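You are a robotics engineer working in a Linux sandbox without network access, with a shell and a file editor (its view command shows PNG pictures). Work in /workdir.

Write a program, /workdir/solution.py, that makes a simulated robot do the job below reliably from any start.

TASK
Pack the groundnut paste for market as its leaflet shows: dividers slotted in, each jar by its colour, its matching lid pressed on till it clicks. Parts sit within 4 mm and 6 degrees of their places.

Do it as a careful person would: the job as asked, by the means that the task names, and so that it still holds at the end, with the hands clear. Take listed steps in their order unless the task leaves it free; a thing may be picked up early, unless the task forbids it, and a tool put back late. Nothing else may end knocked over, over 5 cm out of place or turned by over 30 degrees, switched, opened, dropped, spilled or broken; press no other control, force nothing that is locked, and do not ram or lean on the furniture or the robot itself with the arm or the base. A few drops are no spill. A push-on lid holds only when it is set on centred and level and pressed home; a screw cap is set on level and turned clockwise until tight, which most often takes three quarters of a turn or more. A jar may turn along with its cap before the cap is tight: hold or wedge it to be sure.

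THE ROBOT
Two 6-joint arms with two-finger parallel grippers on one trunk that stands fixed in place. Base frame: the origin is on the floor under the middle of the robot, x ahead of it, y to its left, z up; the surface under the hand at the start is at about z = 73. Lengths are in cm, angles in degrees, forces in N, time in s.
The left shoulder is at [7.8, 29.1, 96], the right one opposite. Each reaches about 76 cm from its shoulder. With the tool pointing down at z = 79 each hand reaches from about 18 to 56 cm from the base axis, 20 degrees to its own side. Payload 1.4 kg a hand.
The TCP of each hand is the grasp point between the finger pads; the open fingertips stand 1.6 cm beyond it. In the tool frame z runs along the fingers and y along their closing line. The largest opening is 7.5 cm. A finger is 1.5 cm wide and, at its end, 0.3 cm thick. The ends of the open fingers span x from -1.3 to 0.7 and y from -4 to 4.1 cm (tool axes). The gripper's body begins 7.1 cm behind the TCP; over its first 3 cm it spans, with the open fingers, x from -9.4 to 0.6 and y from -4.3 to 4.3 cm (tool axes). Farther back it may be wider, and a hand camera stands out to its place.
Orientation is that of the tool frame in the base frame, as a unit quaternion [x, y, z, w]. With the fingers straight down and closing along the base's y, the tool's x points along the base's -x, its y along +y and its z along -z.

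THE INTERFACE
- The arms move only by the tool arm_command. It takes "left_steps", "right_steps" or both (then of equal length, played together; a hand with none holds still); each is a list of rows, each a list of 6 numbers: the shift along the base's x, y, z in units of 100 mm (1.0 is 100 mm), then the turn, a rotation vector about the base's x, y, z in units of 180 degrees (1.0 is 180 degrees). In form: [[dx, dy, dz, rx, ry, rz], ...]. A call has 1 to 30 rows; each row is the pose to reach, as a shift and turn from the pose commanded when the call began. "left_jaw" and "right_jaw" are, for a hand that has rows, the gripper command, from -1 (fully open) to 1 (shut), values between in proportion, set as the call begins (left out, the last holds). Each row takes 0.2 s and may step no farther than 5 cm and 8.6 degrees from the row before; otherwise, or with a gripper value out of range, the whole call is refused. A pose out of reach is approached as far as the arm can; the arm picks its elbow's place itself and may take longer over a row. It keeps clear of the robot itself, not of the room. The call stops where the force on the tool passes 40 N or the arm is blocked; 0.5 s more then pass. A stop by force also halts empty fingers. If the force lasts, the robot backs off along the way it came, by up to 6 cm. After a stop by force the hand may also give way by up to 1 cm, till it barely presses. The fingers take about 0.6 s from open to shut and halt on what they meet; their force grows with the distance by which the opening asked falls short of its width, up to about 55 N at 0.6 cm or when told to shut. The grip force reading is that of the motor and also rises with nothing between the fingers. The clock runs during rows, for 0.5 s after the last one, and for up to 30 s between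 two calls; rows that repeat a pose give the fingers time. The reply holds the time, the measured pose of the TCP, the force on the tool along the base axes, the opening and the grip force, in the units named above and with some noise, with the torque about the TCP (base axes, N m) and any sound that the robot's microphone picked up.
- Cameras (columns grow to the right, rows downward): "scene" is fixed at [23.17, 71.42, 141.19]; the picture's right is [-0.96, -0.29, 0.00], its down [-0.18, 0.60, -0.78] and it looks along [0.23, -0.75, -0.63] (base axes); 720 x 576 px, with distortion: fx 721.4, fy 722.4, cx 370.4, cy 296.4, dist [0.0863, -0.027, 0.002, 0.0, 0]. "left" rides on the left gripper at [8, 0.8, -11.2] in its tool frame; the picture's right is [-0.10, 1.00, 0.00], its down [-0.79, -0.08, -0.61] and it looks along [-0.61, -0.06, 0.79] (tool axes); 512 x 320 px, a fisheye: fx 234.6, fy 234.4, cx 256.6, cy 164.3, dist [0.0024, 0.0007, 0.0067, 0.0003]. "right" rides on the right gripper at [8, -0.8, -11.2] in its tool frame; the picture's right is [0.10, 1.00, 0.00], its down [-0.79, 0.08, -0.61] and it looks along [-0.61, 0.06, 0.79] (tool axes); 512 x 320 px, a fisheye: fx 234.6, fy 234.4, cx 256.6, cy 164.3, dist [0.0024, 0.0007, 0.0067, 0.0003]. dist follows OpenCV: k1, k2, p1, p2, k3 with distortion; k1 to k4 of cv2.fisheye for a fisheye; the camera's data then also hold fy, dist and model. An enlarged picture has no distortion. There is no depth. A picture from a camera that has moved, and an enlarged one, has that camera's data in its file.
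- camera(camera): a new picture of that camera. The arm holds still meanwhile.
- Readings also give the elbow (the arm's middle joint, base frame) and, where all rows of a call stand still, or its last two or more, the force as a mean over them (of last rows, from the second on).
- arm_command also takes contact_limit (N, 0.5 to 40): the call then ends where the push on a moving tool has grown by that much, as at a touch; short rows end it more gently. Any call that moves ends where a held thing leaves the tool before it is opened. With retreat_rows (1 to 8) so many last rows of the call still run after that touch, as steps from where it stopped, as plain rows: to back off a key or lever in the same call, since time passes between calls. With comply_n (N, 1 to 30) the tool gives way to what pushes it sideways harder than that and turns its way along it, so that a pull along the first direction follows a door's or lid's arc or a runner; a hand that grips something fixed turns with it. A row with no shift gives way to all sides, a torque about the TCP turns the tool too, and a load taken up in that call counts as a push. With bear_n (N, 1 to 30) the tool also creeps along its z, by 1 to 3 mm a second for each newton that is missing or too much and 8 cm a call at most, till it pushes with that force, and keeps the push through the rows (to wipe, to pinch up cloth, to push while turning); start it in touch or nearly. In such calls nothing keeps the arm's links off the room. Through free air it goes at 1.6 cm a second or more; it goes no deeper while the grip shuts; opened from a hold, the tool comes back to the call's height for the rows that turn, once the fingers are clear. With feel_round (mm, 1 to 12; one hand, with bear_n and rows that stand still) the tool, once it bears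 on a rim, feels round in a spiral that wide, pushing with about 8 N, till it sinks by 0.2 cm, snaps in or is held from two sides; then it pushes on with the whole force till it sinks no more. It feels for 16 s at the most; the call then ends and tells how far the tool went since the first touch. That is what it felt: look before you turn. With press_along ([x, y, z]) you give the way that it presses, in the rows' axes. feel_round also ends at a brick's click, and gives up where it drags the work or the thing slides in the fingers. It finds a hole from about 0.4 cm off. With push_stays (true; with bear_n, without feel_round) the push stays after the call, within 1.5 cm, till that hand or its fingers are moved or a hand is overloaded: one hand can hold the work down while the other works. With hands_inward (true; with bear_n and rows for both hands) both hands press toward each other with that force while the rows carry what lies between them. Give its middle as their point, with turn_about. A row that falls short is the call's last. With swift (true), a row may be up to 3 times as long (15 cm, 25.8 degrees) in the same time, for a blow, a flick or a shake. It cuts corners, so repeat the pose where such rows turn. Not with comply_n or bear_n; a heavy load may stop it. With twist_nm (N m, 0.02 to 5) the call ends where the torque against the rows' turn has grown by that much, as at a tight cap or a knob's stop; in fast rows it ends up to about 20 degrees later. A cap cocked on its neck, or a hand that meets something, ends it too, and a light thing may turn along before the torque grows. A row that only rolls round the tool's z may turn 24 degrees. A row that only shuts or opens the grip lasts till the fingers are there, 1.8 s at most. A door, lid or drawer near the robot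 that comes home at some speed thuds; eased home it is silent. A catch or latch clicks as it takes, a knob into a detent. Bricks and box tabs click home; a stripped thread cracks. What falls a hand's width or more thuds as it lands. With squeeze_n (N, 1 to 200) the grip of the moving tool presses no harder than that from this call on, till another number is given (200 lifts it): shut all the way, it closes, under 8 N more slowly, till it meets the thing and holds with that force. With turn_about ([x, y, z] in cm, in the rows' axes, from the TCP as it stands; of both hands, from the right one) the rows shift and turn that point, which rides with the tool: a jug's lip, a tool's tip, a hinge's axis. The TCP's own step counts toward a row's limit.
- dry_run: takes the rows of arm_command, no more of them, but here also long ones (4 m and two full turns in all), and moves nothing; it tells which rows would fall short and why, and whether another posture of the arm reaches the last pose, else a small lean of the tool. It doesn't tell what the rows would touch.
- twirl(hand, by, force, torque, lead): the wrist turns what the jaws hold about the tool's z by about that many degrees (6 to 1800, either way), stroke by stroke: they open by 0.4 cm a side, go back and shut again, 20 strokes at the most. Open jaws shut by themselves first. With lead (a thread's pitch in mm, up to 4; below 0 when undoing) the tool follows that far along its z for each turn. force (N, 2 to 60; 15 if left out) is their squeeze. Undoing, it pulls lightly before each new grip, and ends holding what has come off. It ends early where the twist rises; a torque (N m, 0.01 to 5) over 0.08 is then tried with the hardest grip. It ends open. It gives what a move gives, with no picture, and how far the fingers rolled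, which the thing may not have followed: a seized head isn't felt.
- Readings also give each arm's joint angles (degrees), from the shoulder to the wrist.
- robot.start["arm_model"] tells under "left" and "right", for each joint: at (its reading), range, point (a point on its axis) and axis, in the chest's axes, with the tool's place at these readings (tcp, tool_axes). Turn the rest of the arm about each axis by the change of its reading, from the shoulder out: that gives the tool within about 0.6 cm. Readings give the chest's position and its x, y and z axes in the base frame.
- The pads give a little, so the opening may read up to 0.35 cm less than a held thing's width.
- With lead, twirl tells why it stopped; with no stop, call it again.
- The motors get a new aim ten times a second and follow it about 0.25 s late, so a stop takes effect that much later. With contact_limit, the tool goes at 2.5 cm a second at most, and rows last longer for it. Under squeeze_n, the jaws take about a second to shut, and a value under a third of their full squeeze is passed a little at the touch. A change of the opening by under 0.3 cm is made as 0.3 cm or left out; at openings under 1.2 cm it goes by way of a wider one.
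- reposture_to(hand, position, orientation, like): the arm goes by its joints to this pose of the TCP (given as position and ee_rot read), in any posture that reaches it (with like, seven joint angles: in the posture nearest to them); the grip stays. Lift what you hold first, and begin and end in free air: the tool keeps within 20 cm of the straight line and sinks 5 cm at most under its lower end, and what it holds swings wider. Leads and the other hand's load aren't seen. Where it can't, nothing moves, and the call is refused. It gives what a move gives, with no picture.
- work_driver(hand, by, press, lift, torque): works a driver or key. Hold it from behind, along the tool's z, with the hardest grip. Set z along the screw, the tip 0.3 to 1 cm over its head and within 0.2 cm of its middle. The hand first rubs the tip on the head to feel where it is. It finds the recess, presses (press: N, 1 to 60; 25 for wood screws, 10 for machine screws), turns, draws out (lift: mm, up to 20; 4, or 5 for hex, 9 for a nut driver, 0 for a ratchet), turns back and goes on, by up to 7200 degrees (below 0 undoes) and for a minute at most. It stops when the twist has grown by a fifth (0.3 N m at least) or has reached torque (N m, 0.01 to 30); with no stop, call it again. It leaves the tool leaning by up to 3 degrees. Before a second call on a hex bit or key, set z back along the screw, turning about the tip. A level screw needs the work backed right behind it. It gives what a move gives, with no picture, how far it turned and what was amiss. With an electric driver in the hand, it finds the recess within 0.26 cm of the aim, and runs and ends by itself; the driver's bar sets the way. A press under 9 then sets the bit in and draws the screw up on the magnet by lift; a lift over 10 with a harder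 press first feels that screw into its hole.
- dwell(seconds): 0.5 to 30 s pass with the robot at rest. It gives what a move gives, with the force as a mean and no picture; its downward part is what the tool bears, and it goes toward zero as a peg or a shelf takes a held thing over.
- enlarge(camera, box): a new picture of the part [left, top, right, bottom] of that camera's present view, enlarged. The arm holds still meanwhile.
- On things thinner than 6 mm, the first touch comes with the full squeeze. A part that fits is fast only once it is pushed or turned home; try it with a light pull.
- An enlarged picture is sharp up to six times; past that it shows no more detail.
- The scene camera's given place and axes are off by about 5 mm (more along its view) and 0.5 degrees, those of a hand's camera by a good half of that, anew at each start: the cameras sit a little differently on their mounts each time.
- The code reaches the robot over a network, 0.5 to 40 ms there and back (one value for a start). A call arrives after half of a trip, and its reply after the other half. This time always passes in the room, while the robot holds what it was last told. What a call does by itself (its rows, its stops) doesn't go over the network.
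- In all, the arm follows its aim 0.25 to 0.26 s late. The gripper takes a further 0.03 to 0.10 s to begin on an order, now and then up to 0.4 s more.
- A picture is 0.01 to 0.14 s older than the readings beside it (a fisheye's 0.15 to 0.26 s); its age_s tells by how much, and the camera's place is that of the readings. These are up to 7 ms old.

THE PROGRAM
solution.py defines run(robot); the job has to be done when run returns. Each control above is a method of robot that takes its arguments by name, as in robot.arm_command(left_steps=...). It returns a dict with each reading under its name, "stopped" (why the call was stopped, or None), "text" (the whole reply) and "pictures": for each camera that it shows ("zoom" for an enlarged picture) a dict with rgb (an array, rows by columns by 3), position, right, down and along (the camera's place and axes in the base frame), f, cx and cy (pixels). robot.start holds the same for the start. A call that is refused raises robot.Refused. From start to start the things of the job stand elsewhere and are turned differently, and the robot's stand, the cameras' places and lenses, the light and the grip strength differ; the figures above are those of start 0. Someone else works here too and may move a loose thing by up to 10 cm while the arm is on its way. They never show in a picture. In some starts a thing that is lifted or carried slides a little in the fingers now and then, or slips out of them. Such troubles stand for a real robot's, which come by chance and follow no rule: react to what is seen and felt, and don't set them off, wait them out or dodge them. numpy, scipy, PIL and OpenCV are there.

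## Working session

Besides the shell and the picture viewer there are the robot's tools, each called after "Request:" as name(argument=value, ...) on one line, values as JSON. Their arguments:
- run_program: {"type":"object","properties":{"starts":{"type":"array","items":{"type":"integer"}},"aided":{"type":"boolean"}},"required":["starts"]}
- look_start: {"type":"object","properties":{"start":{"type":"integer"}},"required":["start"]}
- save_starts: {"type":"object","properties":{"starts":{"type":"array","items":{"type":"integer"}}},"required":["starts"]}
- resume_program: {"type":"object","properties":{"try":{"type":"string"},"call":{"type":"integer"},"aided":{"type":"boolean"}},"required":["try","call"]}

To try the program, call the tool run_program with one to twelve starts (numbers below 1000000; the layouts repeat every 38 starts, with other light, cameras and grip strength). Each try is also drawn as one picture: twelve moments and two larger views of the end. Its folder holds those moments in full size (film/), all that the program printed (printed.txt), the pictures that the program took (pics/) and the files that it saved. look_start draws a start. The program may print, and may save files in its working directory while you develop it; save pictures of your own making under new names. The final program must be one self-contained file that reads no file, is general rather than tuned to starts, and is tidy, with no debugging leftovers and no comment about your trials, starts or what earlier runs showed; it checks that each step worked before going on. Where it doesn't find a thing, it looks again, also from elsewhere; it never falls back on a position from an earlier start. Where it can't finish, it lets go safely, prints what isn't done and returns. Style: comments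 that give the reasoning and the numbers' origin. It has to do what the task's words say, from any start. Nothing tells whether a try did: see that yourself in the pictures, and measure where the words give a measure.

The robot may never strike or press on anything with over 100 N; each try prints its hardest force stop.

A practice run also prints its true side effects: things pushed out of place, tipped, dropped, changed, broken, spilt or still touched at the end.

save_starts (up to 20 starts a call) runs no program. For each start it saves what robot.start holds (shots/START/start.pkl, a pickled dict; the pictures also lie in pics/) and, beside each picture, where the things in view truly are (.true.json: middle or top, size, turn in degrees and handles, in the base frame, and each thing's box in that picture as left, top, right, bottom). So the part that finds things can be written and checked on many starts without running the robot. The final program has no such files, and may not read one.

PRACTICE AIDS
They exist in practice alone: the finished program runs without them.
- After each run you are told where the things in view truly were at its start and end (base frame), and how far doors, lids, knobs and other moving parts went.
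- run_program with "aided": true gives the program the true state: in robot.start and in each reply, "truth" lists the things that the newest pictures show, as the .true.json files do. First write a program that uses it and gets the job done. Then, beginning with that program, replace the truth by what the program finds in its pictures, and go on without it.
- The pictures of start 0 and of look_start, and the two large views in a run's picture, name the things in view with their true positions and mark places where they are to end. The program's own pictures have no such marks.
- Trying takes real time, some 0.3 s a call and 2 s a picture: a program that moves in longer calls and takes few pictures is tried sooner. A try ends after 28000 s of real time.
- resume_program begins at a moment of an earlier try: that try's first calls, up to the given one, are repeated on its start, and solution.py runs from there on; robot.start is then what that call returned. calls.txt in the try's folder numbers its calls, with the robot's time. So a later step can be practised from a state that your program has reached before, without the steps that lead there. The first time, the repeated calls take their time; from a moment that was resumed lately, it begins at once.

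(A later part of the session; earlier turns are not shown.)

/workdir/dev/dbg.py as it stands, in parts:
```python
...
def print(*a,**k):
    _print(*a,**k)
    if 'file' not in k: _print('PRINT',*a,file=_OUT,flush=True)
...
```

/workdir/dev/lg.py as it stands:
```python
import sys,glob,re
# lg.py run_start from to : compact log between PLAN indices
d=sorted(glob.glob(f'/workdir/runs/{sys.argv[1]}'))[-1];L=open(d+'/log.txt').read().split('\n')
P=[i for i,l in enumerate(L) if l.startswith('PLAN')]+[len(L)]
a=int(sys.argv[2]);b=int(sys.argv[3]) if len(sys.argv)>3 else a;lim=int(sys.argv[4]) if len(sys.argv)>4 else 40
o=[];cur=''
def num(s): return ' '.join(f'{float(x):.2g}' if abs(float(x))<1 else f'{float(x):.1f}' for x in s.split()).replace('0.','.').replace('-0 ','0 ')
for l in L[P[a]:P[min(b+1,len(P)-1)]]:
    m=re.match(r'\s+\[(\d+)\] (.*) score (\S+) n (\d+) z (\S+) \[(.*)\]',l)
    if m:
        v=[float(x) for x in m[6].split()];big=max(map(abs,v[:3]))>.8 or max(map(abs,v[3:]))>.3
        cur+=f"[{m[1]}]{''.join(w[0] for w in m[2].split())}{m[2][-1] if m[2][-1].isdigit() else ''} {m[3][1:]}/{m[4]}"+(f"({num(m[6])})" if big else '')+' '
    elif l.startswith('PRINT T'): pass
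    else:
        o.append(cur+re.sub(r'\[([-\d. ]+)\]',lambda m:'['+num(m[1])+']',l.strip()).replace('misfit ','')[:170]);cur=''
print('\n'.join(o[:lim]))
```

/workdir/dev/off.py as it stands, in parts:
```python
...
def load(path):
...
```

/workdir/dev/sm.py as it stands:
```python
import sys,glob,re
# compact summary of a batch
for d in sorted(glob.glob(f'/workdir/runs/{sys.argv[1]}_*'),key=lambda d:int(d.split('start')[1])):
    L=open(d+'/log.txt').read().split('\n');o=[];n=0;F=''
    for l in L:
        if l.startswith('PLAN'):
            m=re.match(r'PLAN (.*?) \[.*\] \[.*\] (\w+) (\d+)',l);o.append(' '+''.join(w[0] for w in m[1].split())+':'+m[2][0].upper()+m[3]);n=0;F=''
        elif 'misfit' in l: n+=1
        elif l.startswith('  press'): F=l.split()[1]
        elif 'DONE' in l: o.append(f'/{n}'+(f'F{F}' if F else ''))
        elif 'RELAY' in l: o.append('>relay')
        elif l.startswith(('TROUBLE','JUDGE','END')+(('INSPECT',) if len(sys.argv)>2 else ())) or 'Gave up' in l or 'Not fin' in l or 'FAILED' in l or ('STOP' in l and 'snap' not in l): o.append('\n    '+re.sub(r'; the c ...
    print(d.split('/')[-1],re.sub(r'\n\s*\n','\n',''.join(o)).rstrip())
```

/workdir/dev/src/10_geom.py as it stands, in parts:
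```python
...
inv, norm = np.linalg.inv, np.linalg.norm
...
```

Request:
run_program(starts=[24,26,31,33,13,25,4,6], aided=true)

```text
start 24: the program ran to its end; ended at 1687 s after 856 calls; force stops 0; side effects: none; picture: runs/033_start24/film.png
truly, at the start (base frame, cm): market crate middle [59.5, 4.3, 75.3], turned 161.0 degrees; long divider middle [40.5, 7.9, 75.6], turned -79.0 degrees; short divider middle [32.2, 6.3, 75.6], turned -79.0 degrees; short divider middle [36.3, 7.1, 75.6], turned -79.0 degrees; smooth paste jar middle [65.6, 24.5, 76.1], turned -103.0 degrees; smooth paste jar middle [54.5, 31.9, 76.1], turned -85.0 degrees; smooth paste jar middle [42.6, 23.1, 76.1], turned -71.0 degrees; crunchy paste jar middle [66.3, 33.1, 76.1], turned -162.0 degrees; crunchy paste jar middle [54.3, 19.3, 76.1], turned -7.0 degrees; crunchy paste jar middle [44.1, 32.8, 76.1], turned -66.0 degrees; jar lid middle [77.4, -18.4, 73.8], turned -131.0 degrees; jar lid middle [52.5, -11.5, 73.8], turned -8.0 degrees; jar lid middle [46.5, -23.4, 73.8], turned 159.0 degrees; jar lid middle [64.1, -13.2, 73.8], turned 42.0 degrees; jar lid middle [59.8, -22.2, 73.8], turned -21.0 degrees; jar lid middle [42.8, -11.1, 73.8], turned 100.0 degrees
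truly, at the end (base frame, cm): market crate middle [55.0, 2.8, 75.3], turned 146.0 degrees; long divider middle [54.9, 2.8, 75.6], turned -34.0 degrees; short divider middle [57.7, 1.0, 75.6], turned -124.0 degrees; short divider middle [52.2, 4.6, 75.6], turned -125.0 degrees; smooth paste jar middle [62.2, 1.7, 76.9], turned -138.0 degrees; smooth paste jar middle [56.8, 5.5, 76.9], turned -113.0 degrees; smooth paste jar middle [51.3, 9.2, 76.9], turned -59.0 degrees; crunchy paste jar middle [53.2, 0.0, 76.9], turned -159.0 degrees; crunchy paste jar middle [58.7, -3.7, 76.9], turned -65.0 degrees; crunchy paste jar middle [47.6, 3.8, 76.9], turned -130.0 degrees; jar lid middle [62.2, 1.7, 79.6], turned -114.0 degrees; jar lid middle [51.3, 9.2, 79.6], turned 26.0 degrees; jar lid middle [56.8, 5.5, 79.6], turned -157.0 degrees; jar lid middle [58.7, -3.7, 79.6], turned 42.0 degrees; jar lid middle [53.2, 0.0, 79.6], turned 4.0 degrees; jar lid middle [47.6, 3.8, 79.6], turned 117.0 degrees
Trouble: the crate is not where it was.
The crate is packed.

start 26: the program ran to its end; ended at 1158 s after 551 calls; force stops 0; side effects: none; picture: runs/033_start26/film.png
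truly, at the start (base frame, cm): market crate middle [61.5, 6.5, 75.3], turned -90.0 degrees; long divider middle [48.4, 5.7, 75.6], turned -97.0 degrees; short divider middle [40.1, 6.7, 75.6], turned -97.0 degrees; short divider middle [44.3, 6.2, 75.6], turned -97.0 degrees; smooth paste jar middle [75.5, 12.2, 76.1], turned -71.0 degrees; smooth paste jar middle [56.9, 29.6, 76.1], turned -80.0 degrees; smooth paste jar middle [41.1, 23.3, 76.1], turned 37.0 degrees; crunchy paste jar middle [70.9, 28.3, 76.1], turned 150.0 degrees; crunchy paste jar middle [60.4, 22.0, 76.1], turned 92.0 degrees; crunchy paste jar middle [40.4, 33.3, 76.1], turned 86.0 degrees; jar lid middle [70.6, -20.4, 73.8], turned -146.0 degrees; jar lid middle [63.0, -11.6, 73.8], turned -10.0 degrees; jar lid middle [45.0, -24.3, 73.8], turned 77.0 degrees; jar lid middle [75.0, -2.7, 73.8], turned 90.0 degrees; jar lid middle [56.7, -24.2, 73.8], turned 68.0 degrees; jar lid middle [50.5, -10.0, 73.8], turned -50.0 degrees
truly, at the end (base frame, cm): market crate middle [57.9, 4.7, 75.3], turned -101.0 degrees; long divider middle [57.9, 4.7, 75.6], turned -101.0 degrees; short divider middle [57.3, 1.5, 75.6], turned -11.0 degrees; short divider middle [58.5, 7.9, 75.6], turned -11.0 degrees; smooth paste jar middle [75.5, 12.2, 76.1], turned -71.0 degrees; smooth paste jar middle [54.5, 5.6, 76.9], turned -85.0 degrees; smooth paste jar middle [55.7, 12.0, 76.9], turned -11.0 degrees; crunchy paste jar middle [61.1, 4.2, 76.9], turned -156.0 degrees; crunchy paste jar middle [59.9, -2.3, 76.9], turned 69.0 degrees; crunchy paste jar middle [62.6, 10.2, 76.9], turned 4.0 degrees; jar lid middle [70.6, -20.4, 73.8], turned -146.0 degrees; jar lid middle [62.7, -12.2, 73.8], turned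 -10.0 degrees; jar lid middle [45.0, -24.3, 73.8], turned 77.0 degrees; jar lid middle [43.1, -4.1, 73.8], turned 120.0 degrees; jar lid middle [56.7, -24.2, 73.8], turned 68.0 degrees; jar lid middle [50.5, -10.0, 73.8], turned -50.0 degrees
Trouble: the fingers closed to 4.61 cm on the red jar.
Trouble: the yellow jar needs another hold.
Trouble: a yellow jar is out of reach.
Trouble: a yellow jar is out of reach.
Trouble: a yellow jar is out of reach.
Trouble: a yellow jar is out of reach.
Trouble: a yellow jar is out of reach.
Trouble: a yellow jar is out of reach.
Trouble: a yellow jar is out of reach.
Gave up on the step of the yellow jars. Not done: yellow jars, red lids, yellow lids

start 31: the program ran to its end; ended at 1734 s after 888 calls; force stops 0; side effects: none; picture: runs/033_start31/film.png
truly, at the start (base frame, cm): market crate middle [56.5, 6.5, 75.3], turned -90.0 degrees; long divider middle [39.4, 6.0, 75.6], turned -91.0 degrees; short divider middle [31.0, 6.2, 75.6], turned -91.0 degrees; short divider middle [35.2, 6.1, 75.6], turned -91.0 degrees; smooth paste jar middle [67.2, 23.6, 76.1], turned -102.0 degrees; smooth paste jar middle [50.8, 32.3, 76.1], turned 35.0 degrees; smooth paste jar middle [43.0, 22.0, 76.1], turned -62.0 degrees; crunchy paste jar middle [60.0, 32.5, 76.1], turned -99.0 degrees; crunchy paste jar middle [54.8, 22.2, 76.1], turned -78.0 degrees; crunchy paste jar middle [36.2, 31.2, 76.1], turned 70.0 degrees; jar lid middle [69.0, -14.5, 73.8], turned 74.0 degrees; jar lid middle [53.9, -9.6, 73.8], turned 23.0 degrees; jar lid middle [42.4, -18.7, 73.8], turned 33.0 degrees; jar lid middle [69.5, 1.7, 73.8], turned 6.0 degrees; jar lid middle [60.3, -23.6, 73.8], turned -19.0 degrees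; jar lid middle [35.0, -9.3, 73.8], turned 1.0 degrees
truly, at the end (base frame, cm): market crate middle [47.8, 9.0, 75.3], turned -84.0 degrees; long divider middle [47.8, 9.0, 75.6], turned -84.0 degrees; short divider middle [48.1, 5.6, 75.6], turned 6.0 degrees; short divider middle [47.4, 12.3, 75.6], turned 5.0 degrees; smooth paste jar middle [45.2, 2.0, 76.9], turned -138.0 degrees; smooth paste jar middle [43.9, 15.1, 76.9], turned -7.0 degrees; smooth paste jar middle [44.5, 8.6, 76.9], turned -43.0 degrees; crunchy paste jar middle [51.8, 2.7, 76.9], turned -141.0 degrees; crunchy paste jar middle [50.4, 15.9, 76.9], turned -140.0 degrees; crunchy paste jar middle [51.2, 9.4, 76.9], turned 35.0 degrees; jar lid middle [43.9, 15.1, 79.6], turned 97.0 degrees; jar lid middle [44.5, 8.6, 79.6], turned 54.0 degrees; jar lid middle [45.2, 2.0, 79.6], turned 53.0 degrees; jar lid middle [51.8, 2.7, 79.6], turned 16.0 degrees; jar lid middle [51.2, 9.4, 79.6], turned 53.0 degrees; jar lid middle [50.4, 15.9, 79.6], turned 27.0 degrees
The crate is packed.

start 33: the program ran to its end; ended at 578 s after 276 calls; force stops 0; side effects: none; picture: runs/033_start33/film.png
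truly, at the start (base frame, cm): market crate middle [60.3, 6.0, 75.3], turned -85.0 degrees; long divider middle [46.5, 5.1, 75.6], turned -79.0 degrees; short divider middle [38.2, 3.6, 75.6], turned -79.0 degrees; short divider middle [42.4, 4.4, 75.6], turned -79.0 degrees; smooth paste jar middle [68.6, 23.4, 76.1], turned 94.0 degrees; smooth paste jar middle [54.5, 31.9, 76.1], turned -85.0 degrees; smooth paste jar middle [43.4, 20.5, 76.1], turned 12.0 degrees; crunchy paste jar middle [63.3, 32.3, 76.1], turned -60.0 degrees; crunchy paste jar middle [54.8, 23.0, 76.1], turned -73.0 degrees; crunchy paste jar middle [35.5, 31.0, 76.1], turned -46.0 degrees; jar lid middle [77.1, -16.5, 73.8], turned -49.0 degrees; jar lid middle [54.3, -10.3, 73.8], turned 6.0 degrees; jar lid middle [36.1, -14.7, 73.8], turned -167.0 degrees; jar lid middle [67.9, -11.6, 73.8], turned -4.0 degrees; jar lid middle [56.0, -20.8, 73.8], turned 149.0 degrees; jar lid middle [45.8, -13.4, 73.8], turned -20.0 degrees
truly, at the end (base frame, cm): market crate middle [55.8, 7.2, 75.3], turned -75.0 degrees; long divider middle [57.6, 8.4, 76.1], turned -72.0 degrees; short divider middle [38.3, 3.6, 75.6], turned -79.0 degrees; short divider middle [42.5, 4.4, 75.6], turned -79.0 degrees; smooth paste jar middle [68.6, 23.4, 76.1], turned 94.0 degrees; smooth paste jar middle [54.5, 31.9, 76.1], turned -85.0 degrees; smooth paste jar middle [43.4, 20.5, 76.1], turned 12.0 degrees; crunchy paste jar middle [63.3, 32.3, 76.1], turned -60.0 degrees; crunchy paste jar middle [54.8, 23.0, 76.1], turned -73.0 degrees; crunchy paste jar middle [35.5, 31.0, 76.1], turned -46.0 degrees; jar lid middle [77.1, -16.5, 73.8], turned -49.0 degrees; jar lid middle [54.3, -10.3, 73.8], turned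 6.0 degrees; jar lid middle [36.1, -14.7, 73.8], turned -167.0 degrees; jar lid middle [67.9, -11.6, 73.8], turned -4.0 degrees; jar lid middle [56.0, -20.8, 73.8], turned 149.0 degrees; jar lid middle [45.8, -13.4, 73.8], turned -20.0 degrees
Trouble: the long divider stands 3.6 cm too high.
Trouble: the long divider stands 4.0 cm too high.
Trouble: the fingers closed to 0.0 cm on the long divider.
FAILED ValueError('matmul: Input operand 1 has a mismatch in its core dimension 0, with gufunc signature (n?,k),(k,m?)->(n?,m?) (size 2 is different from 0)') [('find_again', 1495), ('locate', 2240), ('locate', 1435), ('sightings', 1411), ('propose', 679)]

start 13: the program ran to its end; ended at 1858 s after 932 calls; force stops 0; side effects: none; picture: runs/033_start13/film.png
truly, at the start (base frame, cm): market crate middle [55.5, 6.7, 75.3], turned -87.0 degrees; long divider middle [41.9, 5.9, 75.6], turned -98.0 degrees; short divider middle [33.6, 7.0, 75.6], turned -98.0 degrees; short divider middle [37.7, 6.5, 75.6], turned -98.0 degrees; smooth paste jar middle [70.3, 8.2, 76.1], turned 66.0 degrees; smooth paste jar middle [67.2, 23.8, 76.1], turned 35.0 degrees; smooth paste jar middle [37.7, 21.8, 76.1], turned -55.0 degrees; crunchy paste jar middle [68.5, 33.0, 76.1], turned 133.0 degrees; crunchy paste jar middle [50.3, 23.1, 76.1], turned -89.0 degrees; crunchy paste jar middle [47.3, 31.7, 76.1], turned 77.0 degrees; jar lid middle [72.5, -25.9, 73.8], turned -154.0 degrees; jar lid middle [55.7, -14.4, 73.8], turned 20.0 degrees; jar lid middle [42.5, -20.2, 73.8], turned 12.0 degrees; jar lid middle [70.0, -7.4, 73.8], turned -32.0 degrees; jar lid middle [59.3, -24.9, 73.8], turned -95.0 degrees; jar lid middle [45.5, -12.2, 73.8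], turned -81.0 degrees
truly, at the end (base frame, cm): market crate middle [50.9, 5.5, 75.3], turned -93.0 degrees; long divider middle [50.8, 5.5, 75.6], turned -93.0 degrees; short divider middle [50.6, 2.3, 75.6], turned -3.0 degrees; short divider middle [51.0, 8.9, 75.6], turned -3.0 degrees; smooth paste jar middle [47.2, -1.0, 76.9], turned 70.0 degrees; smooth paste jar middle [48.1, 12.3, 76.9], turned -6.0 degrees; smooth paste jar middle [47.5, 5.7, 76.9], turned -74.0 degrees; crunchy paste jar middle [54.0, -1.2, 76.9], turned 76.0 degrees; crunchy paste jar middle [54.4, 12.0, 76.9], turned -133.0 degrees; crunchy paste jar middle [54.2, 5.3, 76.9], turned 28.0 degrees; jar lid middle [48.1, 12.3, 79.6], turned -114.0 degrees; jar lid middle [47.5, 5.7, 79.6], turned 35.0 degrees; jar lid middle [47.2, -1.0, 79.6], turned 43.0 degrees; jar lid middle [54.0, -1.2, 79.6], turned -24.0 degrees; jar lid middle [54.4, 12.0, 79.6], turned -45.0 degrees; jar lid middle [54.2, 5.3, 79.6], turned -61.0 degrees
Trouble: the yellow jar needs another hold.
Trouble: the red lid needs another hold.
Trouble: the right arm was stopped: stopped in row 15 (right hand): the arm was blocked; the commanded pose is now the measured one.
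The crate is packed.

start 25: the program ran to its end; ended at 2787 s after 1395 calls; force stops 1, the hardest at 40 N; side effects: pc rack tipped; pc rack on the floor; picture: runs/033_start25/film.png
truly, at the start (base frame, cm): market crate middle [58.7, -4.7, 75.3], turned -171.0 degrees; long divider middle [40.2, -3.1, 75.6], turned -82.0 degrees; short divider middle [31.9, -4.2, 75.6], turned -82.0 degrees; short divider middle [36.1, -3.6, 75.6], turned -82.0 degrees; smooth paste jar middle [69.5, 9.6, 76.1], turned -110.0 degrees; smooth paste jar middle [58.4, 22.9, 76.1], turned -174.0 degrees; smooth paste jar middle [37.5, 12.1, 76.1], turned -89.0 degrees; crunchy paste jar middle [70.0, 19.5, 76.1], turned 23.0 degrees; crunchy paste jar middle [47.4, 10.9, 76.1], turned -111.0 degrees; crunchy paste jar middle [57.8, 13.8, 76.1], turned -76.0 degrees; jar lid middle [63.7, -31.6, 73.8], turned 39.0 degrees; jar lid middle [57.0, -20.2, 73.8], turned 18.0 degrees; jar lid middle [35.6, -33.9, 73.8], turned 28.0 degrees; jar lid middle [66.7, -19.9, 73.8], turned 165.0 degrees; jar lid middle [49.0, -31.2, 73.8], turned 143.0 degrees; jar lid middle [40.9, -18.3, 73.8], turned -175.0 degrees
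truly, at the end (base frame, cm): market crate middle [47.5, -1.5, 75.3], turned -109.0 degrees; long divider middle [47.5, -1.6, 75.6], turned -109.0 degrees; short divider middle [46.4, -4.7, 75.6], turned -19.0 degrees; short divider middle [48.6, 1.5, 75.6], turned -19.0 degrees; smooth paste jar middle [43.7, 4.3, 80.6], turned 160.0 degrees; smooth paste jar middle [44.6, -0.9, 76.9], turned -155.0 degrees; smooth paste jar middle [42.4, -6.6, 76.9], turned -30.0 degrees; crunchy paste jar middle [53.1, 3.9, 76.9], turned 39.0 degrees; crunchy paste jar middle [50.6, -2.8, 76.9], turned -127.0 degrees; crunchy paste jar middle [48.5, -8.8, 76.9], turned -32.0 degrees; jar lid middle [43.9, 4.2, 83.4], turned 11.0 degrees; jar lid middle [43.6, 4.1, 85.0], turned 63.0 degrees; jar lid middle [35.6, -33.9, 73.8], turned 28.0 degrees; jar lid middle [53.1, 3.9, 79.6], turned -143.0 degrees; jar lid middle [50.6, -2.8, 79.6], turned -148.0 degrees; jar lid middle [48.5, -8.8, 79.6], turned -165.0 degrees
Trouble: the left arm was stopped: stopped in row 7 (left hand): the held thing left the tool; the commanded pose is now the measured one.
Trouble: the left arm was stopped: stopped in row 15 (left hand): the arm was blocked; the commanded pose is now the measured one.
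Trouble: the yellow lid does not snap under 39 N.
Trouble: the left arm was stopped: stopped in row 3 (left hand): the arm was blocked (hand on something outside); the commanded pose is now the measured one.
Trouble: the left arm was stopped: stopped in row 16 (left hand): the arm was blocked (hand on something outside); the commanded pose is now the measured one.
Trouble: the left arm was stopped: stopped in row 12 (left hand): the arm was blocked (hand on something outside); the commanded pose is now the measured one.
Trouble: the left arm was stopped: stopped in row 23 (left hand): the force on the tool passed its limit at 40 N (the readings are from after the stop); the commanded pose is now the measured one.
Trouble: the left arm was stopped: stopped in row 12 (left hand): the arm was blocked (hand on something outside); the commanded pose is now the measured one.
Trouble: the left arm was stopped: stopped in row 11 (left hand): the arm was blocked (hand on something outside); the commanded pose is now the measured one.
Gave up on the step of the yellow lids. Not done: yellow lids

start 4: the program ran to its end; ended at 1613 s after 846 calls; force stops 0; side effects: none; picture: runs/033_start4/film.png
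truly, at the start (base frame, cm): market crate middle [46.5, 11.5, 75.3], turned -90.0 degrees; long divider middle [34.4, 13.2, 75.6], turned -102.0 degrees; short divider middle [26.1, 14.9, 75.6], turned -102.0 degrees; short divider middle [30.2, 14.1, 75.6], turned -102.0 degrees; smooth paste jar middle [58.6, 28.1, 76.1], turned 115.0 degrees; smooth paste jar middle [44.8, 36.9, 76.1], turned -91.0 degrees; smooth paste jar middle [36.3, 29.0, 76.1], turned -64.0 degrees; crunchy paste jar middle [54.1, 36.6, 76.1], turned -106.0 degrees; crunchy paste jar middle [49.4, 28.3, 76.1], turned -14.0 degrees; crunchy paste jar middle [26.1, 28.3, 76.1], turned -68.0 degrees; jar lid middle [64.5, -18.6, 73.8], turned 176.0 degrees; jar lid middle [53.2, -9.3, 73.8], turned -47.0 degrees; jar lid middle [24.2, -10.8, 73.8], turned -23.0 degrees; jar lid middle [59.1, 2.6, 73.8], turned -121.0 degrees; jar lid middle [43.0, -11.2, 73.8], turned 36.0 degrees; jar lid middle [29.0, -2.3, 73.8], turned 78.0 degrees
truly, at the end (base frame, cm): market crate middle [42.9, 13.7, 75.3], turned -92.0 degrees; long divider middle [42.9, 13.7, 75.6], turned -92.0 degrees; short divider middle [42.8, 10.5, 75.6], turned -2.0 degrees; short divider middle [43.0, 17.1, 75.6], turned -2.0 degrees; smooth paste jar middle [39.5, 7.2, 76.9], turned 66.0 degrees; smooth paste jar middle [39.6, 13.8, 76.9], turned -127.0 degrees; smooth paste jar middle [39.9, 20.4, 76.9], turned -96.0 degrees; crunchy paste jar middle [46.2, 6.9, 76.9], turned -143.0 degrees; crunchy paste jar middle [46.2, 20.1, 76.9], turned -59.0 degrees; crunchy paste jar middle [46.1, 13.7, 76.9], turned -66.0 degrees; jar lid middle [39.6, 13.8, 79.6], turned -135.0 degrees; jar lid middle [39.5, 7.2, 79.6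], turned 21.0 degrees; jar lid middle [39.9, 20.4, 79.6], turned 32.0 degrees; jar lid middle [46.2, 6.9, 79.6], turned -109.0 degrees; jar lid middle [46.2, 20.1, 79.6], turned 39.0 degrees; jar lid middle [46.1, 13.7, 79.6], turned 99.0 degrees
Trouble: the red lid needs another hold.
The crate is packed.

start 6: the program ran to its end; ended at 602 s after 327 calls; force stops 0; side effects: none; picture: runs/033_start6/film.png
truly, at the start (base frame, cm): market crate middle [39.7, 12.0, 75.3], turned -87.0 degrees; long divider middle [26.0, 10.4, 75.6], turned -80.0 degrees; short divider middle [17.7, 9.0, 75.6], turned -80.0 degrees; short divider middle [21.8, 9.7, 75.6], turned -80.0 degrees; smooth paste jar middle [55.0, 14.1, 76.1], turned 172.0 degrees; smooth paste jar middle [40.6, 35.7, 76.1], turned -85.0 degrees; smooth paste jar middle [26.2, 25.5, 76.1], turned -31.0 degrees; crunchy paste jar middle [54.4, 24.5, 76.1], turned 58.0 degrees; crunchy paste jar middle [40.6, 27.8, 76.1], turned -83.0 degrees; crunchy paste jar middle [26.7, 34.5, 76.1], turned -77.0 degrees; jar lid middle [52.2, -14.8, 73.8], turned -61.0 degrees; jar lid middle [36.3, -3.9, 73.8], turned -91.0 degrees; jar lid middle [32.0, -14.1, 73.8], turned 92.0 degrees; jar lid middle [55.5, -4.7, 73.8], turned -154.0 degrees; jar lid middle [40.1, -11.4, 73.8], turned -6.0 degrees; jar lid middle [26.1, -5.9, 73.8], turned -85.0 degrees
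truly, at the end (base frame, cm): market crate middle [39.6, 12.5, 75.3], turned -88.0 degrees; long divider middle [39.5, 12.5, 75.6], turned -88.0 degrees; short divider middle [18.5, 8.9, 75.6], turned -80.0 degrees; short divider middle [39.6, 9.3, 75.6], turned 2.0 degrees; smooth paste jar middle [55.0, 14.1, 76.1], turned 172.0 degrees; smooth paste jar middle [40.6, 35.7, 76.1], turned -85.0 degrees; smooth paste jar middle [26.2, 25.5, 76.1], turned -31.0 degrees; crunchy paste jar middle [54.4, 24.5, 76.1], turned 58.0 degrees; crunchy paste jar middle [40.6, 27.8, 76.1], turned -83.0 degrees; crunchy paste jar middle [26.7, 34.5, 76.1], turned -77.0 degrees; jar lid middle [52.2, -14.8, 73.8], turned -61.0 degrees; jar lid middle [36.3, -3.9, 73.8], turned -91.0 degrees; jar lid middle [32.0, -14.1, 73.8], turned 92.0 degrees; jar lid middle [55.5, -4.7, 73.8], turned -154.0 degrees; jar lid middle [40.1, -11.4, 73.8], turned -6.0 degrees; jar lid middle [26.1, -5.9, 73.8], turned -85.0 degrees
Trouble: the fingers closed to 0.0 cm on the long divider.
Trouble: the left arm was stopped: stopped in row 15 (left hand): the arm was blocked (arm near the robot's body); the commanded pose is now the measured one.
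Trouble: the fingers closed to 0.0 cm on the short divider.
Trouble: the rack is not where it was.
Trouble: the rack is not where it was.
Trouble: the short divider needs another hold.
Trouble: a short divider is out of reach.
Trouble: a short divider is out of reach.
Trouble: a short divider is out of reach.
Gave up on the step of the short dividers. Not done: short dividers, red jars, yellow jars, red lids, yellow lids
```

```bash
cd /workdir/dev; python3 sm.py 033
```

```text
033_start4  ld:L12/5 sd:L12/6 sd:L12/6 rj:L19/5 rj:L12/6 rj:L5/5 yj:L19/6 yj:L12/5 yj:L26/5 rl:L19
    TROUBLE the red lid needs another hold <genexpr> 2158 advance 2125 take 1576 grip 1543 call 415
    rl:L26/8F20 rl:L12/7F20 rl:R37/6F20 yl:L12/9F20 yl:R19/7F20 yl:R32/13F20 f:L12/2 f:L19/2 f:L12/4 f:L12/4
    JUDGE 15  l0/-0 s1/-0 s1/-0 j1/0 j0/0 j1/0 j2/0 j2/0 j2/0 l0/-0 l1/-0 l1/-0 l2/-0 l2/-0 l2/-0
    END calls 846 clock 1613.3 real 1683 cpu 192
033_start6  ld:R19
    TROUBLE the fingers closed to 0.0 cm on the long divider <genexpr> 2158 advance 2125 take 1576 grip 1564 call 89
    ld:L19/5 sd:L12/6 sd:L12
    SOUND/STOP  stopped in row 15 left hand: the arm was blocked arm near the robots body 414.0 call 209
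    TROUBLE the left arm was stopped: stopped in row 15 left hand: the arm was blocked arm near the robots body travel 1279 glide 885 _p 2244 play 856 call 209
    sd:L12
    TROUBLE the fingers closed to 0.0 cm on the short divider <genexpr> 2158 advance 2125 take 1576 grip 1564 call 234
    sd:L12
    TROUBLE the rack is not where it was take 1576 grip 1535 look 1530 sight 1062 call 249
    sd:L12
    TROUBLE the rack is not where it was take 1576 grip 1535 look 1530 sight 1062 call 297
    sd:L12
    TROUBLE the short divider needs another hold <genexpr> 2158 advance 2125 take 1576 grip 1543 call 322
    TROUBLE a short divider is out of reach pack 2158 <genexpr> 2158 advance 2124 choose 2058 call 322
    TROUBLE a short divider is out of reach pack 2158 <genexpr> 2158 advance 2124 choose 2058 call 322
    TROUBLE a short divider is out of reach pack 2158 <genexpr> 2158 advance 2124 choose 2058 call 322
    PRINT Gave up on the step of the short dividers. Not done: short dividers red jars yellow jars red lids yellow lids
    JUDGE 2  l1/-0 s2/-0
    END calls 327 clock 601.6 real 649 cpu 153
033_start13  ld:L19/13 sd:L26/7 sd:L12/6 f:L49
    TROUBLE the yellow jar needs another hold fetch_far_thing 2034 carry_aside 2000 take 1576 grip 1543 call 194
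    s:L12/0 rj:L19/5 rj:L26/6 rj:L37/5 yj:L37/6 yj:L12/5 yj:L61>relay yj:L19/5 rl:R45
    TROUBLE the red lid needs another hold <genexpr> 2158 advance 2125 take 1576 grip 1543 call 484
    d:R40/0 rl:R26>relay rl:L19/6F27 rl:R26
    SOUND/STOP  stopped in row 15 right hand: the arm was blocked 1193.7 call 594
    TROUBLE the right arm was stopped: stopped in row 15 right hand: the arm was blocked bear 1689 bear 916 _p 2244 play 856 call 594
   /11F27 rl:L26/5F20 yl:R45>relay yl:L12/7F20 yl:R26/8F27 yl:R12/12F20 f:R26/2 f:L26/3
    JUDGE 15  l1/-0 s2/-0 s1/-0 j1/0 j2/0 j1/0 j2/0 j2/0 j0/0 l2/-0 l1/-0 l1/-0 l2/-0 l2/-0 l0/-0
    END calls 932 clock 1858.4 real 1906 cpu 215
033_start24  s:L19/0 ld:L26/5 sd:R32/6 sd:R26/6 d:R51/0 rj:L26>relay rj:R37/5 rj:L32/5 rj:L12/5 yj:L41/5 yj:L26/6 yj:L12/5 rl:R32/7F20 rl:R26/6F27 rl:L26/6F20 yl:R45
    TROUBLE the crate is not where it was cap 1825 centre 1791 finish 1711 sight_crate 1043 call 654
    yl:R12>relay yl:R12>relay yl:L26/7F27 yl:L19/6F20 f:L41/4
    JUDGE 15  l1/-0 s1/-0 s1/-0 j2/0 j1/0 j1/0 j1/0 j1/0 j1/0 l2/-0 l1/-0 l1/-0 l1/-0 l1/-0 l1/-0
    END calls 856 clock 1686.6 real 1686 cpu 217
033_start25  s:R19/0 ld:R26/8 sd:L32/9 sd:L26/11 rj:L41/5 rj:R32/5 rj:L32
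    SOUND/STOP  stopped in row 7 left hand: the held thing left the tool 632.1 call 312
    TROUBLE the left arm was stopped: stopped in row 7 left hand: the held thing left the tool travel 1279 glide 885 _p 2244 play 856 call 312
    rj:L32/5 yj:L45/5 yj:L19/5 yj:R19/5 rl:R37/7F20 rl:R26/9F20 rl:R12/7F20 yl:R32>relay yl:L26
    SOUND/STOP  stopped in row 15 left hand: the arm was blocked 1459.2 call 735
    TROUBLE the left arm was stopped: stopped in row 15 left hand: the arm was blocked bear 1689 bear 916 _p 2244 play 856 call 735
    SOUND/STOP heard: thud thud None 1541.0 call 770
   /20F27 yl:R19>relay yl:L19
    TROUBLE the yellow lid does not snap under 39 N advance 2126 deliver 2083 cap 1817 press_home 1802 call 898
    SOUND/STOP  stopped in row 3 left hand: the arm was blocked hand on something outside 2085.5 call 1036
    TROUBLE the left arm was stopped: stopped in row 3 left hand: the arm was blocked hand on something outside bear 1689 bear 916 _p 2244 play 856 call 1036
    SOUND/STOP  stopped in row 16 left hand: the arm was blocked hand on something outside 2126.3 call 1056
    TROUBLE the left arm was stopped: stopped in row 16 left hand: the arm was blocked hand on something outside bear 1689 bear 916 _p 2244 play 856 call 1056
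    SOUND/STOP  stopped in row 12 left hand: the arm was blocked hand on something outside 2227.7 call 1107
    TROUBLE the left arm was stopped: stopped in row 12 left hand: the arm was blocked hand on something outside bear 1689 bear 916 _p 2244 play 856 call 1107
    SOUND/STOP  stopped in row 23 left hand: the force on the tool passed its limit at 40 N the readings are from after the stop 2319.6 call 1152
    TROUBLE the left arm was stopped: stopped in row 23 left hand: the force on the tool passed its limit at 40 N the readings are from after the stop bear 1689 bear 916 _p 2
    SOUND/STOP  stopped in row 12 left hand: the arm was blocked hand on something outside 2564.8 call 1281
    TROUBLE the left arm was stopped: stopped in row 12 left hand: the arm was blocked hand on something outside bear 1689 bear 916 _p 2244 play 856 call 1281
    SOUND/STOP  stopped in row 11 left hand: the arm was blocked hand on something outside 2766.3 call 1386
    TROUBLE the left arm was stopped: stopped in row 11 left hand: the arm was blocked hand on something outside bear 1689 bear 916 _p 2244 play 856 call 1386
    PRINT Gave up on the step of the yellow lids. Not done: yellow lids
    SOUND/STOP  stopped in row 1 left hand: the arm was blocked hand on something outside 2770.8 call 1388
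    JUDGE 11  l1/-0 s1/-0 s1/-0 j5/0! j2/0 j4/0! j2/0 j0/0 l4/-0! l2/-0 l0/-0
    END calls 1395 clock 2786.5 real 3988 cpu 320
033_start26  s:L26/0 ld:R41/7 sd:L26/6 sd:L32/6 d:R56/0 rj:L41/5 rj:L53
    TROUBLE the fingers closed to 4.61 cm on the red jar <genexpr> 2158 advance 2125 take 1576 grip 1564 call 267
    rj:L53/5 f:R49 s:R26/0 s:R19/0 rj:L26>relay rj:R37/5 yj:L26/5 yj:L26/5 yj:L65
    TROUBLE the yellow jar needs another hold <genexpr> 2158 advance 2125 take 1576 grip 1543 call 537
    TROUBLE a yellow jar is out of reach pack 2158 <genexpr> 2158 advance 2124 choose 2058 call 539
    TROUBLE a yellow jar is out of reach pack 2158 <genexpr> 2158 advance 2124 choose 2058 call 541
    TROUBLE a yellow jar is out of reach pack 2158 <genexpr> 2158 advance 2124 choose 2058 call 543
    TROUBLE a yellow jar is out of reach pack 2158 <genexpr> 2158 advance 2124 choose 2058 call 545
    TROUBLE a yellow jar is out of reach pack 2158 <genexpr> 2158 advance 2124 choose 2058 call 545
    TROUBLE a yellow jar is out of reach pack 2158 <genexpr> 2158 advance 2124 choose 2058 call 545
    TROUBLE a yellow jar is out of reach pack 2158 <genexpr> 2158 advance 2124 choose 2058 call 545
    PRINT Gave up on the step of the yellow jars. Not done: yellow jars red lids yellow lids
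    JUDGE 8  l0/-0 s0/-0 s0/-0 j3/0 j3/0 j1/0 j1/0 j4/0!
    END calls 551 clock 1158.5 real 1127 cpu 169
033_start31  s:L12/0 ld:L19/5 sd:L19/9 sd:L12/6 d:R51/0 rj:L26/5 rj:L19/6 rj:L19/5 yj:L41/6 yj:L19/5 yj:L19/5 rl:R26/9F20 rl:R19>relay rl:L19/6F20 rl:L12/7F20 yl:R19/6F27 yl:R26/6F20 yl:R45>relay yl:L12/6F20 f:L26/5 f:L12/2 f:L12/2
    JUDGE 15  l0/-0 s1/-0 s1/-0 j1/0 j1/0 j1/0 j1/0 j0/0 j1/0 l1/-0 l1/-0 l1/-0 l1/-0 l1/-0 l0/-0
    END calls 888 clock 1734.4 real 1764 cpu 214
033_start33  s:L19/0 ld:L26/14
    TROUBLE the long divider stands 3.6 cm too high advance 2126 deliver 2084 slot_in 1760 finish 1719 call 133
    s:L19/0 ld:L32/11
    TROUBLE the long divider stands 4.0 cm too high advance 2126 deliver 2084 slot_in 1760 finish 1719 call 209
    s:L19/0 ld:L26
    TROUBLE the fingers closed to 0.0 cm on the long divider <genexpr> 2158 advance 2125 take 1576 grip 1564 call 248
    PRINT FAILED ValueErrormatmul: Input operand 1 has a mismatch in its core dimension 0 with gufunc signature n?kkm?->n?m? size 2 is different from 0 find_again 1495 locate
    JUDGE 1  l22/5!
    END calls 276 clock 577.8 real 646 cpu 121
```

```bash
cd /workdir/dev; python3 lg.py 033_start33 0 1 45
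```

```text
PLAN shift [-3.9 2.2] [8.0] left 19 call 46
[11]c0 .84/585(-.22 -.23 .14 .31 .17 -.05) [12]rj .55/138(.13 .01 0 .76 -.27 .04) [13]yj .64/83(.01 -.08 0 2.1 .89 -.1) [14]c0 .78/453 [15]c0 .72/399 take miss [.37 -.1 .28]
[16]c0 .73/414 take miss [.02 -.11 .2]
grip 1.1
[17]c0 .81/620(-.12 .06 -.78 -.66 0 -.05) DONE (np.float64(0.6518549016818054), np.float64(0.8048763851090988))
PLAN long divider [46.4 6.2] [0 0] left 26 0.0 -77 2.7 call 68
[18]r .82/452(.01 .44 -.84 -.2 -.41 .16) [19]ld .96/112 [20]ld .85/110 take miss [-.11 -.07 -.18]
grip 0.5
[21]hld .76/61 [22]c2 .83/345(.23 .53 1.1 7.7 -1.7 -.02) [23]hld .73/112 [-3.3 -6.2 9.4 -3.3 -6.5 9.7] 2.3 TRUE [-3.5 -6.5 9.5] tilt 2 dz 0.1 EST [-3.4 -6.4 9.6] 84
[24]c0 .81/418 [25]hld .79/176 [-3.5 -5.2 3.9 -3.5 -5.3 3.5] 1.5 TRUE [-3.5 -5.2 3.7] tilt 2 dz 0.5 EST [-3.4 -5.2 3.7] 87
[26]c0 .82/487 [27]hld .77/168 [-3.1 -4.6 4.0 -3.1 -4.6 3.8] 0.6 TRUE [-3.1 -4.7 3.8] tilt 1 dz 0.3 EST [-3.1 -4.6 3.9] 92
[28]c0 .80/463 [29]hld .78/169(.04 1.1 .07 .02 .01 -.07) [-3.1 -4.7 3.8 -3.1 -4.8 3.4] 1.4 TRUE [-3.0 -4.8 3.5] tilt 3 dz 1.0 EST [-3.1 -4.7 3.6] 95
[30]c0 .80/492 [31]hld .76/165(0 1.7 .01 0 .01 -.05) [-2.8 -4.3 4.3 -2.8 -4.4 3.7] 1.7 TRUE [-2.6 -4.4 3.9] tilt 3 dz 1.1 EST [-2.7 -4.3 4.0] 99
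[32]c0 .81/520 [33]hld .72/149(-.02 2.1 -.04 .01 .01 -.07) [-2.4 -4.0 4.8 -2.5 -4.0 4.2] 1.8 TRUE [-2.3 -4.0 4.4] tilt 3 dz 1.0 EST [-2.4 -4.0 4.5] 102
[34]c0 .81/561 [-1.8 -2.7 4.1 -1.8 -2.8 4.5] 2.5 TRUE [-1.8 -2.7 4.1] tilt 4 dz 1.3 EST [-1.9 -2.8 4.3] 106
[35]c0 .81/564 [36]hld .24/14 [-1.9 -3.1 4.9 -1.9 -3.1 5.2] 1.9 TRUE [-1.9 -3.1 4.9] tilt 5 dz 1.8 EST [-1.9 -3.2 5.1] 109
[37]c0 .82/548 [38]hld .38/47(.03 1.4 .06 -.12 -.03 -.03) [-1.8 -3.3 5.1 -1.8 -3.4 4.9] 1.6 TRUE [-1.8 -3.2 4.8] tilt 6 dz 2.1 EST [-1.8 -3.4 5.0] 112
[39]c0 .80/551 [40]hld .46/85(0 1.5 0 -.1 0 .02) [-1.7 -3.2 5.1 -1.7 -3.3 4.7] 1.3 TRUE [-1.7 -3.2 4.7] tilt 8 dz 2.6 EST [-1.7 -3.2 4.9] 116
[41]c0 .78/544 [42]hld .44/87(.01 1.1 .02 -.1 0 -.01) [-1.9 -3.1 4.1 -1.9 -3.1 3.6] 1.3 TRUE [-2.0 -3.0 3.5] tilt 8 dz 2.9 EST [-1.9 -3.1 3.9] 119
[43]c0 .74/507 [-1.3 -2.6 2.6 -1.3 -2.8 2.6] 0.4 TRUE [-1.6 -2.6 2.3] tilt 11 dz 3.7 EST [-1.3 -2.7 2.6] 122
[44]c0 .73/500 [-.12 -1.3 1.7 -.15 -1.3 2.8] 3.9 TRUE [-.53 -1.3 2.0] tilt 12 dz 3.9 EST [-.23 -1.4 2.2] 125
[45]c0 .72/501 [-.41 -1.5 1.8 -.44 -1.7 2.8] 3.2 TRUE [-.8 -1.6 2.0] tilt 12 dz 4.0 EST [-.51 -1.6 2.3] 128
[46]c0 .69/491 [47]ld .33/22(.23 .07 2.6 -.07 -1.4 .87) DONE long divider [.96 -2.4 2.7 .92 -1.6 3.6] 280.6
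TROUBLE the long divider stands 3.6 cm too high [('advance', 2126), ('deliver', 2084), ('slot_in', 1760), ('finish', 1719)] call 133
hardest 20.0 [np.float64(2.9), np.float64(2.9), np.float64(2.9)]
```

```bash
cd /workdir/dev; cat > jumps.py <<'E'
# jumps.py PATTERN : things that moved between looks without being held
import sys,glob,pickle,numpy as np
for d in sorted(glob.glob(f'/workdir/runs/{sys.argv[1]}')):
    fs=sorted(glob.glob(d+'/L*.pkl'),key=lambda f:int(f.split('/L')[-1][:-4]));last={};o=[];heldn=-99
    for f in fs:
        s=pickle.load(open(f,'rb'));held=[s['things'][a[4]][1][:3,3] for a in s['arms'] if a[4] is not None]
        for t in s['truth']:
            k=(t['name'],t.get('id'),t.get('thing'));c=np.array(t['centre'])
            if any(w in t['name'] for w in('crate','long')):
                if k in last and np.linalg.norm(c[:2]-last[k][0][:2])>1.2 and 'crate' in k[0] or k in last and 'crate' in k[0] and abs((t['yaw']-last[k][2]+180)%360-180)>5:
                    o.append(f"{k[0].split()[-1]}@{last[k][1]}-{s['n']}{(c-last[k][0])[:2].round(1)}{(t['yaw']-last[k][2]+180)%360-180:.0f}:{s['who'][1]}")
                last[k]=c,s['n'],t['yaw']
    print(d.split('/')[-1],' '.join(o))
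E
python3 jumps.py '0[23][0-9]_*' | awk 'NF>1'; python3 -c "
import pickle,glob
s=pickle.load(open(sorted(glob.glob('/workdir/runs/033_start33/L*.pkl'))[0],'rb'));print(s['truth'][0])"
```

```text
025_start0 crate@167-217[-6.4 29.3]21:find_again
025_start21 crate@130-135[-1.2  0.8]0:arrive
027_start5 crate@474-477[ 1.6 -0.6]7:lower
030_start15 crate@58-67[-2.9 -2.9]-18:shift_far_crate
030_start24 crate@56-64[-2.  -0.6]-8:shift_far_crate crate@126-129[1.4 0.7]2:stir crate@129-132[1.3 0.3]0:stir crate@132-135[1.3 0.5]2:stir crate@135-142[-1.7 -0.6]-1:lower crate@160-170[-2.  -0.6]0:lower crate@170-174[-1.4 -0.3]-1:lower crate@183-186[1.4 0.8]2:stir crate@186-189[1.2 0.7]0:stir crate@208-211[1.1 0.7]2:stir crate@217-221[-1.4 -0.1]-1:arrive
030_start26 crate@71-79[-2.6 -0.3]-8:shift_far_crate
030_start31 crate@62-71[-4.   0.7]-18:shift_far_crate
033_start13 crate@204-212[-1.7 -2.6]-4:shift_crate
033_start24 crate@54-63[-3.2 -1.3]-13:shift_crate
033_start25 crate@58-67[-2.8 -0.4]23:shift_crate crate@732-739[-4.3 -1. ]14:arrive crate@764-768[-0.7  1. ]5:lower
033_start26 crate@66-74[-1.3 -0.1]-14:shift_crate crate@294-298[ 0.9 -3.4]-7:arrive crate@356-364[-2.   0.9]10:shift_crate
033_start31 crate@71-79[-4.8  0.9]7:shift_crate
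033_start33 crate@60-68[-4.2  2.3]8:shift_crate crate@68-71[ 7.6 -1.8]1:grip crate@147-155[-4.9  0.8]-7:shift_crate crate@225-233[-3.  -0.2]8:shift_crate
{'name': 'market crate', 'centre': [63.6, 6.5, 75.3], 'size': [21.4, 14.8, 4.6], 'yaw': -76.0, 'tilt': 0, 'foot_top_z': [73.0, 77.6]}
```

```bash
cd /workdir/dev; python3 lg.py 033_start25 6 7 30 | cut -c1-200; echo ......; python3 lg.py 033_start25 15 15 40 | cut -c1-220
```

```text
PLAN red jar [57.8 15.8] [6.6 3.3] left 32 0.0 -15 2.5 call 292
[112]rj .60/156(.08 .09 0 -.2 -.59 -.43) [113]yj .64/141(.16 .46 0 .34 .45 -.08) [114]yj .69/181(-.01 .1 0 -.26 -.66 -0) [115]rj .61/152 [116]rj .66/157 take miss [-.5 .11 -.89]
[117]rj .66/152 take miss [-.26 -.02 -.13]
grip 5.22
[118]hrj .70/128 SOUND/STOP [] stopped in row 7 (left hand): the held thing left the tool; the commanded pose is now the measured one 632.1 call 312
TROUBLE the left arm was stopped: stopped in row 7 (left hand): the held thing left the tool; the commanded pose is now the measured one [('travel', 1279), ('glide', 885)
places red jar 1.5x4(61,14) 0.0x1(65,-17)
PLAN red jar [6.7 14.0] [6.6 3.3] left 32 0.0 -6 2.6 call 333
[119]rj .64/168(.14 .07 0 .66 -.18 -.18) [120]yj .65/132 [121]yj .63/122 [122]rj .67/161 [123]rj .63/144 take miss [.17 -.11 .37]
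[124]rj .62/138 take miss [.07 -.1 .53]
[125]rj .65/146 take miss [-.07 -.16 .13]
grip 5.27
[126]hrj .71/138 [127]c0 .81/504 [128]hrj .70/133 [-.01 .31 9.6 -.01 .31 9.6] 1.2 TRUE [.15 .19 9.5] tilt 1 dz 0.2 EST [.03 .26 9.6] 361
[129]c0 .81/519 [130]hrj .72/125 [-.53 -.03 7.0 -.53 -.03 7.0] 0.9 TRUE [-.36 -.09 6.9] tilt 1 dz 0.1 EST [-.48 -.02 7.0] 364
[131]c0 .82/488 [132]hrj .65/119 [-.16 -.19 4.7 -.16 -.19 4.7] 0.4 TRUE [-.1 -.24 4.6] tilt 1 dz 0.1 EST [-.15 -.17 4.7] 367
[133]c0 .79/441 [-.05 -.15 2.4 -.05 -.15 2.4] 0.7 TRUE [-.02 -.09 2.3] tilt 1 dz 0.1 EST [-.03 -.11 2.4] 370
[134]c0 .77/343(.06 -.03 -1.4 -.1 .25 .01) [-.25 .11 .06 -.25 .11 .06] 0.4 TRUE [-.16 .07 0] tilt 0 dz 0.0 EST [-.23 .12 .06] 373
[135]c0 .80/396 [136]rj .58/112 DONE red jar [-.22 .29 .07 -.22 .29 .07] 748.7
[137]c0 .84/513(.5 .34 -.12 -.37 .3 -.08) [138]c0 .83/426 [139]c0 .79/587 [140]rj .67/265 [141]rj .56/332 [142]rj .65/167 INSPECT  j[-1.0 -1.0 0][0 -1.0] j[-3.0 3.0 0][-2.0 3.0] j[-1.0 -1.0 0][0 0]
......
PLAN yellow lid [37.6 7.5] [-6.6 -3.3] left 26 0.0 -36 1.0 call 684
[277]yl .82/59(-.07 .01 0 -.2 -.45 -.16) [278]yl .87/63 [279]yl .77/50 take miss [-.03 -.05 -.1]
grip 5.36
[280]hyl .80/43 [281]c0 .89/377 [282]hyl .71/43 [283]yj .55/113 [-.15 .3 7.1 -.15 .3 7.1] 2.7 TRUE [-.21 .23 7.1] tilt 2 dz 0.3 EST [-.13 .27 7.1] 703
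[284]c0 .90/385 [285]hyl .82/46 [286]yj .41/72 [0 -.33 3.4 0 -.33 3.4] 0.9 TRUE [-.06 -.31 3.4] tilt 1 dz 0.2 EST [0 -.32 3.4] 706
[287]c0 .89/391 [288]hyl .84/48 [-.38 .24 2.6 -.38 .24 2.6] 1.1 TRUE [-.44 .24 2.7] tilt 1 dz -0.0 EST [-.37 .23 2.6] 709
[289]c0 .88/372 [290]hyl .78/48 [-.09 .24 2.2 -.09 .24 2.2] 0.7 TRUE [-.08 .27 2.3] tilt 1 dz 0.0 EST [-.08 .23 2.2] 712
[291]c0 .89/353 [292]hyl .85/49 [-.38 .02 1.1 -.38 .02 1.1] 1.0 TRUE [-.48 .38 1.2] tilt 0 dz -0.0 EST [-.37 .02 1.1] 715
[293]c0 .89/382 [294]hyl .75/46 [-.28 .17 1.1 -.28 .17 1.1] 1.0 TRUE [-.42 .69 1.2] tilt 1 dz -0.0 EST [-.27 .16 1.1] 718
[295]c0 .88/376 [296]hyl .73/41 [297]yj .54/106(0 0 0 -.29 .35 -.03) [-.26 .59 6.1 -.26 .59 6.1] 0.3 TRUE [-.33 .64 6.1] tilt 1 dz 0.2 EST [-.26 .59 6.1] 723
[298]c0 .89/382 [299]hyl .80/45 [300]yj .40/67 [.07 -.07 3.9 .07 -.07 3.9] 0.9 TRUE [0 0 3.9] tilt 2 dz 0.2 EST [.07 -.06 3.9] 726
[301]c0 .89/361 [302]hyl .78/46 [-.03 -.09 2.4 -.03 -.09 2.4] 0.6 TRUE [0 0 2.4] tilt 1 dz -0.0 EST [-.02 -.09 2.4] 729
[303]c0 .88/380 [304]hyl .79/46(0 -1.5 0 .01 0 -.03) [.12 .03 .5 .12 .03 .5] 1.9 TRUE [0 0 .5] tilt 2 dz 0.2 EST [.14 0 .5] 732
press 20 [-2.3, 1.6, -1.2]
press 27 [-2.2, 0.7, -2.5]
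SOUND/STOP [] stopped in row 15 (left hand): the arm was blocked; the commanded pose is now the measured one 1459.2 call 735
TROUBLE the left arm was stopped: stopped in row 15 (left hand): the arm was blocked; the commanded pose is now the measured one [('bear', 1689), ('bear', 916), ('_p', 22
[305]c2 .52/258(-.18 -.77 13.2 .07 3.1 .47) [306]hyl .41/30(0 5.5 0 -.63 -.05 .01) [.2 1.3 2.1 .2 1.3 2.1] 10.4 TRUE [-.02 .57 .7] tilt 20 dz 2.6 EST [.18 1.4 2.1] 739
[307]c1 .46/241(-.32 .82 2.1 -1.1 -.03 -.34) [308]hyl .26/17 [-.49 -.29 3.0 -.49 -.29 3.0] 1.8 TRUE [-.14 .42 .7] tilt 12 dz 1.6 EST [-.48 -.26 3.0] 742
[309]c0 .56/279(-.21 .15 2.0 -.36 .49 -.21) [310]hyl .28/17 [.22 .64 2.8 .22 .64 2.8] 0.9 TRUE [-.14 .28 .7] tilt 9 dz 1.2 EST [.22 .63 2.8] 745
[311]c0 .57/249 [312]hyl .46/31 [.16 .1 1.7 .16 .1 1.7] 0.6 TRUE [-.07 -.07 .7] tilt 10 dz 1.3 EST [.15 .11 1.7] 748
[313]c0 .58/238 [314]hyl .64/27(0 16.6 0 -.87 -.01 -.43) [.05 .38 .67 .05 .38 .67] 16.4 TRUE [0 0 .7] tilt 10 dz 1.2 EST [-.03 .59 .64] 751
press 20 [1.0, 0.3, -1.1]
SOUND/STOP ['heard: snap'] None 1506.2 call 754
press 27 [2.2, -2.8, -3.7]
[315]c1 .59/236(-.46 -.53 3.3 -.57 .89 .15) [.03 .73 -.54 .03 .73 -.54] 1.3 TRUE [-6.2 -.24 .1] tilt 1 dz -0.0 EST [.01 .8 -.54] 756
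[316]c2 .54/225(-.02 -.33 6.0 -1.4 1.4 .07) [-.08 .79 -.56 -.08 .79 -.56] 0.9 TRUE [-6.4 -.33 0] tilt 1 dz 0.1 EST [-.1 .84 -.56] 760
[317]c1 .59/216(.11 -.04 4.7 -1.1 1.2 -.02) [.15 .87 -.5 .15 .87 -.5] 0.8 TRUE [-6.2 -.15 .1] tilt 0 dz 0.1 EST [.15 .91 -.5] 764
[318]c2 .60/229(.17 .08 7.6 -1.9 1.9 -.02) [.07 .79 -.54 .07 .79 -.54] 1.0 TRUE [-6.4 -.22 0] tilt 0 dz 0.0 EST [.07 .85 -.54] 768
SOUND/STOP ['heard: thud, thud'] None 1541.0 call 770
[319]c2 .61/222(.25 -.22 4.7 -1.0 1.1 0) [.25 .67 -.44 .25 .67 -.44] 1.1 TRUE [-6.4 -.31 .1] tilt 0 dz -0.0 EST [.24 .73 -.44] 772
[320]c0 .63/260 [321]yjwil .74/96(.1 -.09 0 -1.1 .58 .53) DONE yellow jar with its lid [.13 -.56 .09 .13 -.56 .09] 1547.2
```

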